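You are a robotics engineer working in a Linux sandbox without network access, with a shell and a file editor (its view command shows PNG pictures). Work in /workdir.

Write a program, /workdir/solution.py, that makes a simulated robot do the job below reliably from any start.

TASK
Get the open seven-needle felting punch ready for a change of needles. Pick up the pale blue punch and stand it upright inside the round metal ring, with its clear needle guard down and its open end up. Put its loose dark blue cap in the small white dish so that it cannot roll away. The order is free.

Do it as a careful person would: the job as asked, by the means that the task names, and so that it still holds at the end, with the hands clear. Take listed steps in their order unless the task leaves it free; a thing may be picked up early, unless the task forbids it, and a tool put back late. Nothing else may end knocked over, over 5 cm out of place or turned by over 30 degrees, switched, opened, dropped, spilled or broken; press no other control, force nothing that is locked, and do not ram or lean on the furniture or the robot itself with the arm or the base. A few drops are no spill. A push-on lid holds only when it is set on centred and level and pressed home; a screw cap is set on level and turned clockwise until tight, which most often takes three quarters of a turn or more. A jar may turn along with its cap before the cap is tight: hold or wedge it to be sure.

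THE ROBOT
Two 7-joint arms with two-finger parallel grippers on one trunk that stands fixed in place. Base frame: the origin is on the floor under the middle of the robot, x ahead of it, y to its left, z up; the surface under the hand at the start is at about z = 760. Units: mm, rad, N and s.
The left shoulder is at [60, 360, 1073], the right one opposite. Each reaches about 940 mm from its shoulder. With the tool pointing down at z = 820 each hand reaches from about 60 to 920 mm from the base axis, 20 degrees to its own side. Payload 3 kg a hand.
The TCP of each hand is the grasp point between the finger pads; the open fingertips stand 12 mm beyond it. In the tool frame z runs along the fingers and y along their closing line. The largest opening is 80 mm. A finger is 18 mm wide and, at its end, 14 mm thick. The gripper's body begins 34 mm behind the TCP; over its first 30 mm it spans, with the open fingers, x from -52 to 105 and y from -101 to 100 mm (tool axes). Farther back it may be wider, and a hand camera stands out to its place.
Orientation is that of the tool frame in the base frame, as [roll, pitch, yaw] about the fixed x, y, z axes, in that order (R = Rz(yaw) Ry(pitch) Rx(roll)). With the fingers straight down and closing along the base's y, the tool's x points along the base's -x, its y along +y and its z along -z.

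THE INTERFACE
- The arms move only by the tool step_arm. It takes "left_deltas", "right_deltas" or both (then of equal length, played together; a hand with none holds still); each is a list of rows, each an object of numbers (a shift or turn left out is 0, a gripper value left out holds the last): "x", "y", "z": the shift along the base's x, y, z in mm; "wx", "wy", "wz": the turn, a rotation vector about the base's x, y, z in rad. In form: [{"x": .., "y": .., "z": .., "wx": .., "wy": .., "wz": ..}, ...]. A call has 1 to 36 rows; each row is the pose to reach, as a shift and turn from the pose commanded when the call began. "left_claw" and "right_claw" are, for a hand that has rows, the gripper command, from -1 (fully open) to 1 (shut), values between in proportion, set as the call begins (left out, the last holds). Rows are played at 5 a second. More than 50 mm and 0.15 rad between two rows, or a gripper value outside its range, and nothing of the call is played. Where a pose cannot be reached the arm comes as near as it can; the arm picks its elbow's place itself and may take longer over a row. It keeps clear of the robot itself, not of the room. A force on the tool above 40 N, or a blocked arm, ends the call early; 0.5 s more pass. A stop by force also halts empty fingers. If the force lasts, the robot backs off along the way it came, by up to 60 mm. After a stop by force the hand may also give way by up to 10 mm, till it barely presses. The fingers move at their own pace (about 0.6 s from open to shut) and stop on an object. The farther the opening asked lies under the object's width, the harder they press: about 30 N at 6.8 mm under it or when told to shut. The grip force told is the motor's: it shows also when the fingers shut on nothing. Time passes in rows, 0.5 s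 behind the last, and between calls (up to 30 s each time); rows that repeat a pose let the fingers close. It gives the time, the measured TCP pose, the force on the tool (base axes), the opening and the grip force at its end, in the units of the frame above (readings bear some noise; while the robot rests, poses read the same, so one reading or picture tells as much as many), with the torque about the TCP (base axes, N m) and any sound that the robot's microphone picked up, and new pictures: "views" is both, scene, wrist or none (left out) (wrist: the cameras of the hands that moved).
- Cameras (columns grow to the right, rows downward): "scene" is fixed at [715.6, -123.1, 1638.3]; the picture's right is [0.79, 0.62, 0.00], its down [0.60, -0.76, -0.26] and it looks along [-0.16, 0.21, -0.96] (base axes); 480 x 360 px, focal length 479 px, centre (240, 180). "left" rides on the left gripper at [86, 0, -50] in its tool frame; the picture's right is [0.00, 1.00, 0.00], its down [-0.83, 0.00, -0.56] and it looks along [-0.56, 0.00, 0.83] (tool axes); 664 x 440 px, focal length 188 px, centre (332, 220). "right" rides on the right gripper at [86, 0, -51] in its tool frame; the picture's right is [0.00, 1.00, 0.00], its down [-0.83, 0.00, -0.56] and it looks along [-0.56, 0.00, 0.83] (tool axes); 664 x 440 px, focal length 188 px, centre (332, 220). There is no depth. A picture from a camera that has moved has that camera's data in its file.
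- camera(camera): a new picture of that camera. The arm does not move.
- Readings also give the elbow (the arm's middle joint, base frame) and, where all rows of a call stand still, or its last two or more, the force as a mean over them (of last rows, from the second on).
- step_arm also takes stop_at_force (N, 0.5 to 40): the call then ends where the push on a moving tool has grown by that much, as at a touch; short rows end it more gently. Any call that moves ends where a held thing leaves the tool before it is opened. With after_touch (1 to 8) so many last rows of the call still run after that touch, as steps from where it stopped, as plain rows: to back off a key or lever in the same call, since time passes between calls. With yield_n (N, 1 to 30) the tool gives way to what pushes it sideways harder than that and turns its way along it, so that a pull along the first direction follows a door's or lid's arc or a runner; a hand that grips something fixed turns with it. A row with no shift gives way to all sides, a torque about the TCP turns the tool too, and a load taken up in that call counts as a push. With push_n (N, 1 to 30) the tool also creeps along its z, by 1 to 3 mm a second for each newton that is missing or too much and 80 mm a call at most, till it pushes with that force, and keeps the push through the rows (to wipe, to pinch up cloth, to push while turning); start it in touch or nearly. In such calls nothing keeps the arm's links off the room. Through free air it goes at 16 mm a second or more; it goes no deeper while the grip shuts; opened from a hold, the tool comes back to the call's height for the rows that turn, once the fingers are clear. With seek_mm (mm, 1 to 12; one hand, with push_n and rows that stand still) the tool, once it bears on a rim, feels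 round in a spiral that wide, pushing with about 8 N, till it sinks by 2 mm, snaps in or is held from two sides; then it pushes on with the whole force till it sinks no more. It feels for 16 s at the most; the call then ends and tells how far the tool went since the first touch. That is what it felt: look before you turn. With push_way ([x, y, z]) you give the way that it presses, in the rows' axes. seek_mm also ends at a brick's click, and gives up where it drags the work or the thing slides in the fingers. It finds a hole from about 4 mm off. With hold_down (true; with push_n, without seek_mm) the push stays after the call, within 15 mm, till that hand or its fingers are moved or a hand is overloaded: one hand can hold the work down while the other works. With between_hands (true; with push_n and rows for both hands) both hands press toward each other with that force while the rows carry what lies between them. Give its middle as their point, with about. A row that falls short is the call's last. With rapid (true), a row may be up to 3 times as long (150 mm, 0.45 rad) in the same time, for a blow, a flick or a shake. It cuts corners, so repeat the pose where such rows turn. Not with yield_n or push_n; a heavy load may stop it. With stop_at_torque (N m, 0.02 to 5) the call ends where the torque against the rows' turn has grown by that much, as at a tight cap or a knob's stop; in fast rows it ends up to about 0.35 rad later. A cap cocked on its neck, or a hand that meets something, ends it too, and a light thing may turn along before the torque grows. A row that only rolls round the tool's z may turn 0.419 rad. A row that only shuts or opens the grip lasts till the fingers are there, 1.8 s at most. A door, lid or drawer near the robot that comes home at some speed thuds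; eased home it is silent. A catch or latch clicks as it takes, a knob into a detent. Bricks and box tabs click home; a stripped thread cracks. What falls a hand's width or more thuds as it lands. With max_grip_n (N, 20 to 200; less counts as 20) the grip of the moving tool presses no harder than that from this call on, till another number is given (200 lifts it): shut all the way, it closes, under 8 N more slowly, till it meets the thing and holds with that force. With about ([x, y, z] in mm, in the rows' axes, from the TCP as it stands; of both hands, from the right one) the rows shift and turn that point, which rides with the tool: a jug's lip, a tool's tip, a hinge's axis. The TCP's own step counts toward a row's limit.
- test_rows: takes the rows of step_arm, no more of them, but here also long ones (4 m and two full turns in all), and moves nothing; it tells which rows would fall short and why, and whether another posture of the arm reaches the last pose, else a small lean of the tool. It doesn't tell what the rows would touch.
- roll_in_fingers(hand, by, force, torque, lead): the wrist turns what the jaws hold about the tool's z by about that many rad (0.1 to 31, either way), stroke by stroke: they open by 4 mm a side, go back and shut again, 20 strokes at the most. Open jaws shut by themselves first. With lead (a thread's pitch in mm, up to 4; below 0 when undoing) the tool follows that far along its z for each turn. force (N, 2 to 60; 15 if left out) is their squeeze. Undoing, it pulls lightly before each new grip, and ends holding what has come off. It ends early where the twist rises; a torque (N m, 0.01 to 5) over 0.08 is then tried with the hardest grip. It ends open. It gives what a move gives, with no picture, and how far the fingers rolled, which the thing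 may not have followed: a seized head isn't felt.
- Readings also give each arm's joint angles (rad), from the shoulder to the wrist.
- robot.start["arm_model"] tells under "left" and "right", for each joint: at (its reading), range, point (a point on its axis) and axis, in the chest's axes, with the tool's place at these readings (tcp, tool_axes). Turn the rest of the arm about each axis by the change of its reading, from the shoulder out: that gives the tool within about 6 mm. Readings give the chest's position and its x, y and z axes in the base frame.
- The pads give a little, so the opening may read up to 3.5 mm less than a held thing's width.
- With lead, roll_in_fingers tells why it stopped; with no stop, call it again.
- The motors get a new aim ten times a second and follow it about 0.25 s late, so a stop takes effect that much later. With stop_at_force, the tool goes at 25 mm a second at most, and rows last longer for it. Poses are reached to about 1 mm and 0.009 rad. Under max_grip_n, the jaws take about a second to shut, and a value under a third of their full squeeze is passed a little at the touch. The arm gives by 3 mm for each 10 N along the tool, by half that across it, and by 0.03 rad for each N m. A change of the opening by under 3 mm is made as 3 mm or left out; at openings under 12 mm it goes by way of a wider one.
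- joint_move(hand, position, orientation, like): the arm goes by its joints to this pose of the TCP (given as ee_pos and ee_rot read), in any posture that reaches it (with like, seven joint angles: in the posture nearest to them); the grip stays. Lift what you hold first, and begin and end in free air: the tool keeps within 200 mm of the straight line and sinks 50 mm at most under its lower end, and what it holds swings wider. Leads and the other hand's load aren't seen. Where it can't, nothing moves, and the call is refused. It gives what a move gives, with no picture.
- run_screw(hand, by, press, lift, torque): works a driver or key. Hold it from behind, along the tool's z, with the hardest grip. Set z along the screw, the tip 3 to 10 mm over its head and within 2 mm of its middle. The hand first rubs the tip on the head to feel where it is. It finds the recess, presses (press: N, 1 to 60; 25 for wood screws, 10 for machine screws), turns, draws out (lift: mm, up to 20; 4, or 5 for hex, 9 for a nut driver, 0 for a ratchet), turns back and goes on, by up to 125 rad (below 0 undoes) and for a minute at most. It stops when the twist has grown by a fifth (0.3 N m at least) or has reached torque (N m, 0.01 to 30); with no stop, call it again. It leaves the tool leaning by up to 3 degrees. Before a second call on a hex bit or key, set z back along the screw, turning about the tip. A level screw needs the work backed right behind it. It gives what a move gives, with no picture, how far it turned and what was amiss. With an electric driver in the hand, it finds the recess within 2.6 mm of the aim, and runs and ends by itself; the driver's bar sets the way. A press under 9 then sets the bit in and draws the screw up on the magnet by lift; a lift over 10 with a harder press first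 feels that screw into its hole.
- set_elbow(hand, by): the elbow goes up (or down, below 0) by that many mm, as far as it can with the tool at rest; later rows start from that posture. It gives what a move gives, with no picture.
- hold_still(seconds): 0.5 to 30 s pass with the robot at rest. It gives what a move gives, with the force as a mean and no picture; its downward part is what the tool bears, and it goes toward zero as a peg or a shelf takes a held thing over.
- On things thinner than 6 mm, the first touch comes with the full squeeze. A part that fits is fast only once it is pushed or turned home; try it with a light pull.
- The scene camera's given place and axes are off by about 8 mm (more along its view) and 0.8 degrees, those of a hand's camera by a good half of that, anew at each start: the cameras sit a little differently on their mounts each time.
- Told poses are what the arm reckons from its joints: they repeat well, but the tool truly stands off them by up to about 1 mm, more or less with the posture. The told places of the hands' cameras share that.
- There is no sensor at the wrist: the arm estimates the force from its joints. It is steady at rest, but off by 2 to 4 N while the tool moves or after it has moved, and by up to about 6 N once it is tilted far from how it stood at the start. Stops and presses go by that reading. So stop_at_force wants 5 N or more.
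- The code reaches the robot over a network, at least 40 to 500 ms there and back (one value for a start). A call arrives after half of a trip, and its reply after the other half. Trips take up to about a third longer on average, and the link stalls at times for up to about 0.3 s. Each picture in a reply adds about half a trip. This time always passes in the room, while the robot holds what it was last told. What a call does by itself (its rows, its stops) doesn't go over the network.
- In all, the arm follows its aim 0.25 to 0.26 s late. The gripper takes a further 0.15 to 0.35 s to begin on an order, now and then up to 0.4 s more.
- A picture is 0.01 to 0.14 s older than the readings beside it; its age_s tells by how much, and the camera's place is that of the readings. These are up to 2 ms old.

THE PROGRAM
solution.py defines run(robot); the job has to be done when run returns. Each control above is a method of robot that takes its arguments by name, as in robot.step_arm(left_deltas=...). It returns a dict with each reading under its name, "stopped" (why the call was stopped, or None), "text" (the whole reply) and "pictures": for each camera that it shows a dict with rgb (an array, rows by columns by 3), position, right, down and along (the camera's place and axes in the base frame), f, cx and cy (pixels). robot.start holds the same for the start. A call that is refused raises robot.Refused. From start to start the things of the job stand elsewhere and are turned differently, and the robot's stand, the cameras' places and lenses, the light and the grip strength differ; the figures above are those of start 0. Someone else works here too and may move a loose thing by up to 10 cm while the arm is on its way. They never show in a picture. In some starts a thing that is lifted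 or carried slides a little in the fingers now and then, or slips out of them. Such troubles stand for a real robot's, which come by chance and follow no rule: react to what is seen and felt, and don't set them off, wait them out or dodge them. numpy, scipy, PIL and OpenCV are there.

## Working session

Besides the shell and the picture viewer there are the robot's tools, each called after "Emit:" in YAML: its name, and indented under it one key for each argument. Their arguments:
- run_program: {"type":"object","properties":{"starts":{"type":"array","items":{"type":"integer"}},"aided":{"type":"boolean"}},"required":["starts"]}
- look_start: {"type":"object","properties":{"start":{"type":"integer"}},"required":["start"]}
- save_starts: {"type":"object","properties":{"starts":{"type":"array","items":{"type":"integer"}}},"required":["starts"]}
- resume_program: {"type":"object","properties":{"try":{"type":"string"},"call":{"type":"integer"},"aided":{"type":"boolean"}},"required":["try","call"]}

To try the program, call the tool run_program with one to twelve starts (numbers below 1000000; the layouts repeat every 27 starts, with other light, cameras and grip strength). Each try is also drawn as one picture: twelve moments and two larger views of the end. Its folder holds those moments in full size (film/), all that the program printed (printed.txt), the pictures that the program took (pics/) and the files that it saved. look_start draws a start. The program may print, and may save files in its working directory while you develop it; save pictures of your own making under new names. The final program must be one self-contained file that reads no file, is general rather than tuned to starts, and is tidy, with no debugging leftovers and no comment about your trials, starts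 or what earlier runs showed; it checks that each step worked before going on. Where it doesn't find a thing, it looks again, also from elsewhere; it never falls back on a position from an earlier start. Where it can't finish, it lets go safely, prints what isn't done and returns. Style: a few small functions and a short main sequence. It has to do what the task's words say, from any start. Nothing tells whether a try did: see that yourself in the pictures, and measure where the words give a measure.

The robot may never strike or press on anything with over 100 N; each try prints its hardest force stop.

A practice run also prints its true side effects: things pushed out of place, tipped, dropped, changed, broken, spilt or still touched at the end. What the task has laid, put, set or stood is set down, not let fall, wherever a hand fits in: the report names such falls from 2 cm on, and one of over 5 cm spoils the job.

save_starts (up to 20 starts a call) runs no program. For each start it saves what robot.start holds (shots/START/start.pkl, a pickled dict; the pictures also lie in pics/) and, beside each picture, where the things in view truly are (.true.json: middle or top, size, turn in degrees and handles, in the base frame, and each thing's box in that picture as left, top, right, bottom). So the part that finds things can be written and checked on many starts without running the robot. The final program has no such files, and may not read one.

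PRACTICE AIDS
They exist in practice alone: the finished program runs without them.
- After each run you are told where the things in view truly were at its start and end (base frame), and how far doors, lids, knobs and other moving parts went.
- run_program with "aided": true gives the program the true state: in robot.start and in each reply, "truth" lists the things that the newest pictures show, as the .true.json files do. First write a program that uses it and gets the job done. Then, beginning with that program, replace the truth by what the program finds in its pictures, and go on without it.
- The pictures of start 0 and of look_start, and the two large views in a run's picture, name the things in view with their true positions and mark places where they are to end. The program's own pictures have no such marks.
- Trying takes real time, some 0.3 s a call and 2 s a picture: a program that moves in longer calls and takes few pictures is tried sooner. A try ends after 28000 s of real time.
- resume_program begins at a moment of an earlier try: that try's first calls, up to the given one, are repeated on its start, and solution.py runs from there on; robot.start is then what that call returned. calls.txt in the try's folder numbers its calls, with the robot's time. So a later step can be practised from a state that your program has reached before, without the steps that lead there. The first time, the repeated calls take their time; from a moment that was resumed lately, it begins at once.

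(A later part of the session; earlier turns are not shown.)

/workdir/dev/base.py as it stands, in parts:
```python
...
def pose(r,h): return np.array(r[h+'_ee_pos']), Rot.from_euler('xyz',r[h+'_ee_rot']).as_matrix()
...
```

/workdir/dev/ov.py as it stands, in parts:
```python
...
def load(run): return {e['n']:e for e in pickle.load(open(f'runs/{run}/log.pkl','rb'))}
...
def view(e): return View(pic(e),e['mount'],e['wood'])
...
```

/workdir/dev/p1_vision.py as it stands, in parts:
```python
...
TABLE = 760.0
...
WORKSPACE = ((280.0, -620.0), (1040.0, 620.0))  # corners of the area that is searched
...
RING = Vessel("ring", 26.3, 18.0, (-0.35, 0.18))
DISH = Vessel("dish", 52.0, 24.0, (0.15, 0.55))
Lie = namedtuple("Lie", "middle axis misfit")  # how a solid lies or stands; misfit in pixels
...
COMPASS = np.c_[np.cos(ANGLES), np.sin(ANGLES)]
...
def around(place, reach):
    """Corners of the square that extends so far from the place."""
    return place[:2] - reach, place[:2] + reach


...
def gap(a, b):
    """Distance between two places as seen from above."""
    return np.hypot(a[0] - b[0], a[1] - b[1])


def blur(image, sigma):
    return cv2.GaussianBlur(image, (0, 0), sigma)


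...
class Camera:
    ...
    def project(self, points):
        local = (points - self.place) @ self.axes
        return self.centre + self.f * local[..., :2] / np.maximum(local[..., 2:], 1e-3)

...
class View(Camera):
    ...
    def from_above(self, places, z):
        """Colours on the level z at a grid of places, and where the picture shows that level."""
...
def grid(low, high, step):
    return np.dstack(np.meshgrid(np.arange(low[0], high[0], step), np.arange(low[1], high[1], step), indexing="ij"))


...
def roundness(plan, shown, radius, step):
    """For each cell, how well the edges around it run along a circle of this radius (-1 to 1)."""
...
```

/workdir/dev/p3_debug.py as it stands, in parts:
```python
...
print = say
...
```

View /workdir/dev/v.png

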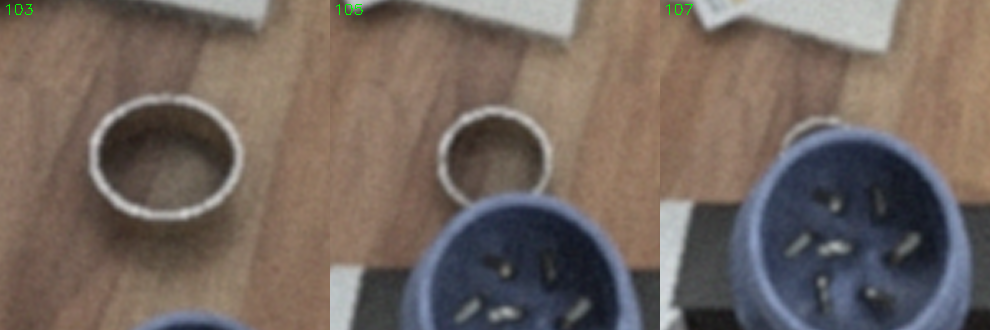

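```bash
cd /workdir; cat > dev/feat.py <<'E'
import sys,glob;sys.path.insert(0,'/workdir/dev')
from ov import *
from scipy.ndimage import maximum_filter
def harm(plan,shown,radius,step,k):
    smooth = blur(plan[..., 2], 0.8)
    slope = np.gradient(smooth, axis=0) + 1j * np.gradient(smooth, axis=1)
    edges = (shown * slope ** 2 / (abs(slope) ** 2 + 0.025 ** 2))
    return edges
def feats(v,c,ves):
    step=1.5;P=grid(*around(np.array(c),ves.radius+14),step);d=P-c[:2];r=np.hypot(d[...,0],d[...,1]);th=np.arctan2(d[...,1],d[...,0])
    out=[]
    for z in(TABLE+ves.height,TABLE):
        plan,shown=v.from_above(P,z);e=harm(plan,shown,0,0,0);al=(e*np.exp(-2j*th)).real;band=np.exp(-.5*((r-ves.radius)/1.65)**2)
        out.append((al*band).sum()/band.sum())
        if z>TABLE:
            sec=((th+np.pi)/(2*np.pi)*8).astype(int)%8;S=np.sort([(al*band)[sec==i].sum()/band[sec==i].sum() for i in range(8)])
            ins=(r>.3*ves.radius)&(r<.85*ves.radius);outs=(r>ves.radius+5)&(r<ves.radius+13)
            col=np.median(plan[ins],axis=0);co=np.median(plan[outs],axis=0)
            ex=[S[:2].mean(),S[:4].mean(),*col,*co,(band*shown).sum()/band.sum(),(band*plan[...,2]).sum()/band.sum(),(band*plan[...,0]).sum()/band.sum()]
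    return out+ex
if __name__=='__main__':
  rows=[]
  for run in sorted(glob.glob('runs/0*/log.pkl')):
    run=run.split('/')[1]
    if run<'008':continue
    L=load(run);seen=set()
    for n,e in L.items():
        key=(e['hand'],tuple(np.round(e['pose'][:3]/10)),round(e['pose'][3],1))
        if not any(k in e['who'] for k in('search','sight_vessel','look_over')) or key in seen or not e['mount'].any():continue
        seen.add(key);v=view(e);P=grid(*WORKSPACE,2.)
        for ves in(RING,DISH):
            top,shown=v.from_above(P,TABLE+ves.height);S=roundness(top,shown,ves.radius,2.)
            if ves is RING:S=.8*S+.4*roundness(*v.from_above(P,TABLE),ves.radius,2.)
            t=[x['truth'][ves.name]['centre'] for x in L.values() if ves.name in x['truth']][0];t=np.array(t)
            pu=e['truth'].get('punch');occ=bool(pu and gap(pu['centre'],t)<30)
            D=np.linalg.norm(P-t[:2],axis=2);near=D<10
            i=np.unravel_index(np.where(near,S,-1).argmax(),S.shape)
            cands=[(1,i)];F=np.where(D<ves.radius,-1,S);pk=np.argwhere((F==maximum_filter(F,9))&(F>0.33));cands+=[(0,tuple(p)) for p in pk[np.argsort([-F[tuple(p)] for p in pk])[:4]]]
            for lab,i in cands:
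                c=np.r_[P[i],TABLE];rows.append((run,n,e['who'].split('/')[-1],ves.name,lab,occ,c,np.linalg.norm(v.place-c),S[i],feats(v,c,ves),gap(c,t)))
  pickle.dump(rows,open('dev/feat.pkl','wb'))
E
time python3 dev/feat.py; python3 - <<'E'
import pickle,numpy as np
np.set_printoptions(precision=2,suppress=True,linewidth=170)
R=pickle.load(open('/workdir/dev/feat.pkl','rb'))
print('      S  top foot low2 low4 | inside b g v | outside b g v | shown rimv rimb dist')
for ves in('ring','dish'):
  for nm,f in(('true search',lambda r:r[4] and r[2]=='search' and r[7]<560),('true sight',lambda r:r[4] and r[2]=='sight_vessel' and r[7]<230),('false>0.5',lambda r:not r[4] and r[8]>0.5),('false>0.4',lambda r:not r[4] and r[8]>0.4)):
    X=np.array([[r[8],*r[9],r[7]/1000] for r in R if r[3]==ves and f(r) and not(r[4] and (r[5] or r[9][10]<0.97))])
    print(ves,nm,len(X))
    if len(X):
        for q in(0,5,50,100): print('  ',np.percentile(X,q,axis=0))
E
```

```text
      S  top foot low2 low4 | inside b g v | outside b g v | shown rimv rimb dist
ring true search 20
   [ 0.63  0.57  0.37  0.13  0.31 -0.07 -0.04 -0.74 -0.06 -0.03 -0.22  1.   -0.44 -0.05  0.32]
   [ 0.67  0.61  0.4   0.21  0.39 -0.01 -0.03 -0.67 -0.02 -0.03 -0.19  1.   -0.42 -0.    0.35]
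   [ 0.76  0.69  0.49  0.37  0.53  0.06 -0.02 -0.47  0.04 -0.02 -0.03  1.   -0.15  0.14  0.45]
   [ 0.82  0.8   0.67  0.66  0.72  0.14  0.01 -0.12  0.1   0.    0.27  1.    0.34  0.31  0.55]
ring true sight 0
ring false>0.5 148
   [ 0.5   0.35 -0.01 -0.14  0.07 -0.73 -0.4  -1.23 -0.07 -0.11 -0.94  0.86 -1.06 -0.32  0.2 ]
   [ 0.5   0.37  0.14 -0.05  0.1  -0.07 -0.35 -0.83 -0.   -0.05 -0.28  1.   -0.5  -0.03  0.2 ]
   [ 0.56  0.49  0.37  0.18  0.3   0.99 -0.28 -0.46  0.3   0.    0.04  1.   -0.1   0.36  0.23]
   [0.98 0.87 0.73 0.82 0.84 1.47 0.03 0.76 0.45 0.02 0.56 1.   0.63 0.8  0.74]
ring false>0.4 543
   [ 0.4   0.18 -0.12 -0.38 -0.13 -0.81 -0.44 -1.59 -0.5  -0.34 -1.06  0.5  -1.22 -0.51  0.13]
   [ 0.4   0.3   0.01 -0.22  0.05 -0.43 -0.36 -1.25 -0.02 -0.05 -0.71  0.92 -0.87 -0.1   0.2 ]
   [ 0.45  0.42  0.26  0.05  0.18  0.32 -0.07 -0.51  0.21 -0.   -0.04  1.   -0.26  0.2   0.29]
   [0.98 0.87 0.73 0.82 0.84 1.47 0.09 0.76 0.77 0.09 0.71 1.   0.63 0.96 0.79]
dish true search 20
   [ 0.74  0.73  0.21  0.41  0.59  0.29 -0.01  0.06 -0.04 -0.02 -0.19  1.    0.12  0.21  0.38]
   [ 0.76  0.76  0.25  0.55  0.64  0.3  -0.    0.14 -0.03 -0.02 -0.17  1.    0.15  0.22  0.38]
   [ 0.82  0.82  0.35  0.71  0.74  0.33  0.01  0.35  0.01 -0.    0.04  1.    0.32  0.25  0.45]
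   [0.85 0.86 0.47 0.83 0.84 0.39 0.02 0.63 0.05 0.   0.25 1.   0.52 0.36 0.55]
dish true sight 16
   [ 0.74  0.77 -0.01  0.67  0.71  0.29 -0.02  0.09 -0.05 -0.02 -0.32  1.   -0.07  0.15  0.13]
   [ 0.75  0.77  0.01  0.68  0.72  0.29 -0.    0.11 -0.03 -0.02 -0.26  1.   -0.06  0.16  0.13]
   [ 0.79  0.82  0.03  0.76  0.78  0.31  0.01  0.32  0.01 -0.01 -0.05  1.    0.11  0.19  0.13]
   [0.82 0.85 0.06 0.81 0.82 0.33 0.02 0.41 0.03 0.   0.12 1.   0.34 0.25 0.14]
dish false>0.5 2
   [ 0.88  0.88  0.49  0.78  0.83  0.79 -0.07 -0.78  0.71 -0.06 -0.03  1.   -0.58  0.82  0.41]
   [ 0.88  0.88  0.49  0.78  0.83  0.79 -0.07 -0.77  0.72 -0.06 -0.02  1.   -0.57  0.82  0.41]
   [ 0.89  0.89  0.51  0.8   0.84  0.8  -0.07 -0.71  0.72 -0.06  0.03  1.   -0.49  0.83  0.41]
   [ 0.9   0.91  0.53  0.82  0.86  0.8  -0.07 -0.63  0.72 -0.06  0.1   1.   -0.41  0.83  0.41]
dish false>0.4 22
   [ 0.4   0.35 -0.19 -0.19 -0.01 -0.45 -0.26 -1.14 -0.07 -0.06 -0.36  0.89 -0.58 -0.14  0.25]
   [ 0.41  0.37 -0.19 -0.09  0.03 -0.14 -0.1  -0.77 -0.05 -0.06 -0.31  0.95 -0.58 -0.08  0.29]
   [ 0.42  0.39  0.    0.08  0.17  0.06 -0.03 -0.46  0.06 -0.02 -0.06  1.   -0.35  0.12  0.48]
   [0.9  0.91 0.69 0.82 0.86 0.8  0.07 0.14 0.72 0.03 0.36 1.   0.22 0.83 0.77]
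real	2m52.625s
user	2m53.167s
sys	0m6.054s
```

```bash
cd /workdir; python3 - <<'E'
import pickle,numpy as np
np.set_printoptions(precision=2,suppress=True,linewidth=170)
R=pickle.load(open('/workdir/dev/feat.pkl','rb'))
X=np.array([[r[8],*r[9],r[7]/1000,r[10]/10] for r in R if r[3]=='ring' and r[4] and r[2]=='sight_vessel' and r[7]<250]);print(len(X))
for q in(0,10,50,100): print('  ',np.percentile(X,q,axis=0))
F=[r for r in R if r[3]=='ring' and not r[4] and r[8]>0.47 and -0.3<r[9][4]<0.35 and abs(r[9][5])<0.08]
F.sort(key=lambda r:-r[8]);print(len(F))
for r in F[:14]: print(r[0][4:],r[1],r[2][:6],r[6][:2].astype(int),int(r[7]),np.array([r[8],*r[9]]))
T=[r for r in R if r[3]=='ring' and r[4] and not r[5] and r[2]=='look_over' and r[9][10]>.97 and r[7]<450]
X=np.array([[r[8],*r[9],r[7]/1000] for r in T]);print(len(X))
for q in(0,10,50,100): print('  ',np.percentile(X,q,axis=0))
E
```

```text
22
   [ 0.    0.    0.   -0.    0.   -0.13 -0.05 -0.95 -0.07 -0.03 -0.45  0.   -0.6  -0.01  0.19  0.1 ]
   [ 0.47  0.45  0.22  0.    0.12 -0.   -0.04 -0.86  0.01 -0.03 -0.27  0.57 -0.42  0.03  0.2   0.1 ]
   [ 0.74  0.77  0.34  0.57  0.66  0.06 -0.02 -0.58  0.03 -0.01 -0.05  1.   -0.14  0.09  0.24  0.21]
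   [ 0.82  0.86  0.58  0.78  0.81  0.19  0.01 -0.28  0.15  0.01  0.3   1.    0.03  0.31  0.24  0.98]
56
start13 17 search [790 472] 552 [ 0.58  0.55  0.24  0.36  0.42 -0.07 -0.04 -0.53 -0.01 -0.03 -0.09  1.   -0.35 -0.04]
start3 115 look_o [ 946 -126] 539 [ 0.55  0.63  0.14  0.38  0.48  0.2   0.03 -0.6   0.02 -0.03 -0.02  1.   -0.39  0.09]
start10 98 sight_ [ 928 -172] 740 [ 0.55  0.59  0.2   0.36  0.42  0.21  0.03 -0.72  0.1  -0.03 -0.14  1.   -0.6   0.18]
start17 61 look_o [648   8] 297 [ 0.54  0.43  0.31  0.12  0.21  0.31  0.01  0.18  0.3   0.01 -0.05  1.    0.08  0.31]
start9 107 sight_ [ 934 -252] 642 [ 0.54  0.55  0.23  0.31  0.39  0.24  0.02 -0.7   0.03 -0.11 -0.64  1.   -0.74  0.03]
start0 17 search [790 472] 556 [ 0.53  0.5   0.26  0.04  0.26 -0.09 -0.04 -0.67 -0.01 -0.03 -0.19  1.   -0.48 -0.05]
start16 92 look_o [666  -6] 314 [ 0.53  0.62  0.01  0.08  0.39 -0.01 -0.01 -0.27  0.07 -0.01  0.18  1.   -0.18  0.06]
start16 92 look_o [ 986 -246] 659 [ 0.53  0.59  0.19  0.38  0.47  0.31  0.02 -0.5   0.1  -0.03  0.03  1.   -0.38  0.2 ]
start17 27 look_o [648   8] 298 [ 0.53  0.42  0.3   0.09  0.2   0.31  0.01  0.13  0.3   0.01 -0.09  1.    0.04  0.31]
start1 82 look_o [786 418] 304 [ 0.53  0.48  0.19  0.24  0.31 -0.05 -0.04 -0.48  0.02 -0.03 -0.11  1.   -0.4  -0.03]
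start17 310 look_o [842 468] 260 [ 0.53  0.42  0.32  0.12  0.21 -0.06 -0.04 -0.6  -0.01 -0.04 -0.15  1.   -0.43 -0.03]
start17 158 look_o [646   8] 298 [ 0.52  0.42  0.28  0.1   0.19  0.31  0.01  0.18  0.29  0.01 -0.05  1.    0.08  0.3 ]
start11 58 look_o [ 942 -146] 413 [ 0.52  0.59  0.12  0.43  0.48  0.24  0.02 -0.77  0.23 -0.01 -0.08  1.   -0.45  0.16]
start17 94 look_o [644   6] 289 [ 0.52  0.39  0.31  0.18  0.22  0.3   0.01  0.12  0.29  0.01 -0.08  1.    0.03  0.31]
57
   [ 0.55  0.48  0.27  0.07  0.24 -0.06 -0.04 -1.04 -0.06 -0.03 -0.6   0.99 -0.77 -0.04  0.2 ]
   [ 0.64  0.56  0.38  0.13  0.32 -0.03 -0.03 -0.84 -0.01 -0.03 -0.37  1.   -0.55 -0.01  0.22]
   [ 0.71  0.66  0.48  0.34  0.48  0.01 -0.02 -0.59  0.01 -0.02 -0.21  1.   -0.41  0.04  0.29]
   [ 0.96  0.83  0.79  0.79  0.81  0.12  0.01 -0.22  0.09  0.01  0.25  1.    0.09  0.27  0.44]
```

```bash
cd /workdir; python3 - <<'E'
import sys,glob;sys.path.insert(0,'/workdir/dev')
from ov import *
for run in sorted(glob.glob('runs/0[01]*/log.pkl')):
    run=run.split('/')[1]
    if run<'008':continue
    L=load(run);out=[]
    for key,stop in(('punch','lay_out_punch/reach_round'),('cap','take_cap/reach_round'),('ring',None),('dish',None)):
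        C=[]
        for e in L.values():
            if key in e['truth']:C.append(e['truth'][key]['centre'])
            if stop and stop in e['who']:break
        out.append(round(float(np.ptp(np.array(C),axis=0).max())))
    print(run,out,end='; ')
E
ls runs/010_start7; cat runs/010_start7/calls.txt | head -5
```

```text
008_start0 [0, 0, 0, 0]; 008_start8 [0, 0, 1, 0]; 009_start1 [0, 0, 0, 0]; 009_start2 [0, 0, 0, 0]; 009_start3 [0, 0, 0, 0]; 009_start4 [0, 0, 0, 0]; 009_start5 [0, 0, 0, 0]; 009_start6 [0, 0, 0, 0]; 010_start10 [0, 0, 0, 0]; 010_start11 [0, 0, 0, 0]; 010_start12 [0, 0, 0, 0]; 010_start13 [0, 0, 0, 0]; 010_start14 [0, 0, 0, 0]; 010_start15 [0, 0, 0, 0]; 010_start16 [0, 0, 0, 0]; 010_start17 [0, 0, 0, 0]; 010_start7 [0, 0, 0, 0]; 010_start9 [0, 0, 0, 0]; calls.txt
film
film.png
log.pkl
pics
printed.txt
solution.py
trace.txt
1 2.9 s step_arm
2 5.2 s step_arm
3 5.4 s camera
4 8.2 s step_arm
5 8.4 s camera
```

```bash
cd /workdir; cat > dev/t_rim.py <<'E'
import sys,glob;sys.path.insert(0,'/workdir/dev')
from ov import *
def tool_axes(pose): return Rotation.from_euler("ZYX", pose[3:] * [1, -1, 1]).as_matrix() * [-1, 1, -1]
BORE=float(sys.argv[1]) if len(sys.argv)>1 else 10.3
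def sample(view,points):
    u,v=view.project(points).astype(np.float32).transpose(2,0,1)
    return cv2.remap(view.colours,u,v,cv2.INTER_LINEAR,borderMode=cv2.BORDER_REPLICATE)
def spot_bore(view, lie, across):
    frame=np.array([lie.axis,np.cross(across,lie.axis),across]);spokes=COMPASS@frame[1:]
    middle=lie.middle-28*lie.axis
    for steps in((2.0,0.5,0.3),(0.4,0.1,0.1)):
        shifts=np.mgrid[-10:11,-24:25,-6:7].reshape(3,-1).T*steps
        places=middle+shifts@frame
        inner,outer=(sample(view,places[:,None]+r*spokes)[...,2] for r in(BORE-.4,BORE+.4))
        score=np.tanh((outer-inner)/0.2).mean(axis=1);middle=places[score.argmax()]
    return middle+28*lie.axis,score.max()
for run in sorted(glob.glob('runs/0[01]*/log.pkl')):
    run=run.split('/')[1]
    if run<'009':continue
    L=load(run);out=[];E=[e for e in L.values() if 'punch_in_fingers' in e['who']][:3]
    for e in E:
        ax=tool_axes(e['pose']);a=ax@[-np.cos(.35),0,np.sin(.35)];lie=Lie(e['pose'][:3]+ax@[0,0,2.5],a,0)
        m,s=spot_bore(view(e),lie,ax[:,1]);fr=np.array([a,np.cross(ax[:,1],a)])
        out.append((fr@(m-e['truth']['punch']['centre']),s))
    print(run[4:],' '.join(f'{d} {s:.2f}' for d,s in out))
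E
python3 dev/t_rim.py 10.3; grep -B3 "cannot be gripped" runs/010_start11/trace.txt | head -3 | cut -c1-220
```

```text
start1 [ 0.3 -0.9] 0.97 [ 1.1 -0.2] 0.99 [ 1.3 -0.8] 0.99
start2 [10.   0.1] 0.95 [1.2 0.5] 0.99 [0.8 0.5] 0.99
start3 [9.6 0.4] 0.97 [1.  0.8] 0.98 [0.6 0.8] 0.98
start4 [10.1 -0.9] 0.96 [ 0.5 -1.1] 0.99 [-0.3 -0.8] 0.99
start5 [ 0.4 -0.4] 0.97 [1.6 0.7] 0.99 [1.7 1.2] 0.99
start6 [ 0.7 -0.7] 0.97 [ 1.  -1.2] 0.99 [ 0.8 -0.4] 0.99
start10 [ 0.9 -0.3] 0.99 [1.2 0.6] 0.99 [1.5 1.1] 0.99
start11 [3.1 0.2] 0.94 [10.2 -0.3] 0.94 [11.4  0.5] 0.92
start12 [12.2  0.8] 0.98 [1.2 0.2] 0.99 [0.6 0.1] 0.99
start13 [10.3 -0.4] 0.97 [-0.2 -0.9] 0.99 [ 0.4 -0.8] 0.99
start14 [ 0.7 -0.8] 0.98 [ 0.8 -0.3] 0.99 [ 0.1 -1.2] 0.99
start15 [ 0.7 -0. ] 0.93 [1.6 0.6] 0.97 [1.5 0.8] 0.97
start16 [ 9.8 -0.1] 0.97 [-0.3  0.5] 0.99 [-0.3  0. ] 0.99
start17 [ 9.2 -0.8] 0.98 [ 0.7 -0.9] 1.00 [ 1.3 -0.9] 1.00
start7 [ 1.  -0.3] 0.95 [1.7 0.2] 0.99 [1.8 0.4] 0.98
start9 [-0.8 -1.1] 0.97 [ 0.2 -0.6] 0.99 [ 1.6 -0.6] 0.99
448 t1031 l inspect/look_over/travel/move [639. 219. 910.] q [ 2.4 -0.7 -2.   2.  -0.8  1.   0.8] w 48.3 Fz -0.8  
   = inspect punch Lie([610.7 259.3 775.5] [42.  90.6  4.2] m0.46)  | true ([611.0, 258.0, 774.0], -26.0, 90)
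450 test put_punch_in_ring/take_punch_at_a_slant/can_reach ['row 2, 3 (row 2: joint 1, 7 at its end (1 is at the shoulder); short by 5.0 mm and 0.052 rad; another postur
```

```bash
cd /workdir; python3 - <<'E'
s=open('dev/t_rim.py').read()
a=s.index('        inner,outer=');b=s.index('    return middle+28')
s=s[:a]+'''        def edge(depth,radius):
            inner,outer=(sample(view,places[:,None]+depth*lie.axis+r*spokes)[...,2] for r in(radius-.4,radius+.4))
            return np.tanh((outer-inner)/0.2)
        score=edge(0,BORE).mean(axis=1)+W1*abs(edge(10,BORE)).mean(axis=1)-W2*edge(0,OUT).mean(axis=1);middle=places[score.argmax()]
'''+s[b:]
s=s.replace("BORE=float(sys.argv[1]) if len(sys.argv)>1 else 10.3","BORE,W1,W2,OUT=map(float,sys.argv[1:5]);ALL=[]")
s=s.replace("    print(run[4:],' '.join(f'{d} {s:.2f}' for d,s in out))","    ALL+=[[*d,s] for d,s in out]\nALL=np.array(ALL);print(sys.argv[1:],'bad',(abs(ALL[:,0])>4).sum(),'of',len(ALL),np.percentile(ALL,[0,50,100],axis=0).T.round(2).tolist())")
open('dev/t_rim.py','w').write(s)
E
python3 dev/t_rim.py 10.2 0.5 0 12 & python3 dev/t_rim.py 10.2 0 0.5 12; wait;  python3 dev/t_rim.py 10.2 0.4 0.4 12 & python3 dev/t_rim.py 10.2 0.0 0.5 11.6; wait
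```

```text
['10.2', '0', '0.5', '12'] bad 0 of 48 [[-1.58, 0.26, 2.18], [-1.75, -0.8, 1.01], [1.2, 1.35, 1.47]]
['10.2', '0.5', '0', '12'] bad 0 of 48 [[-2.74, -0.28, 3.02], [-1.35, -0.21, 1.12], [1.21, 1.3, 1.43]]
['10.2', '0.4', '0.4', '12'] bad 0 of 48 [[-1.58, -0.03, 1.74], [-1.65, -0.65, 1.21], [1.32, 1.48, 1.67]]
['10.2', '0.0', '0.5', '11.6'] bad 0 of 48 [[-2.43, -0.41, 1.34], [-2.35, -0.8, 1.21], [1.25, 1.35, 1.46]]
```

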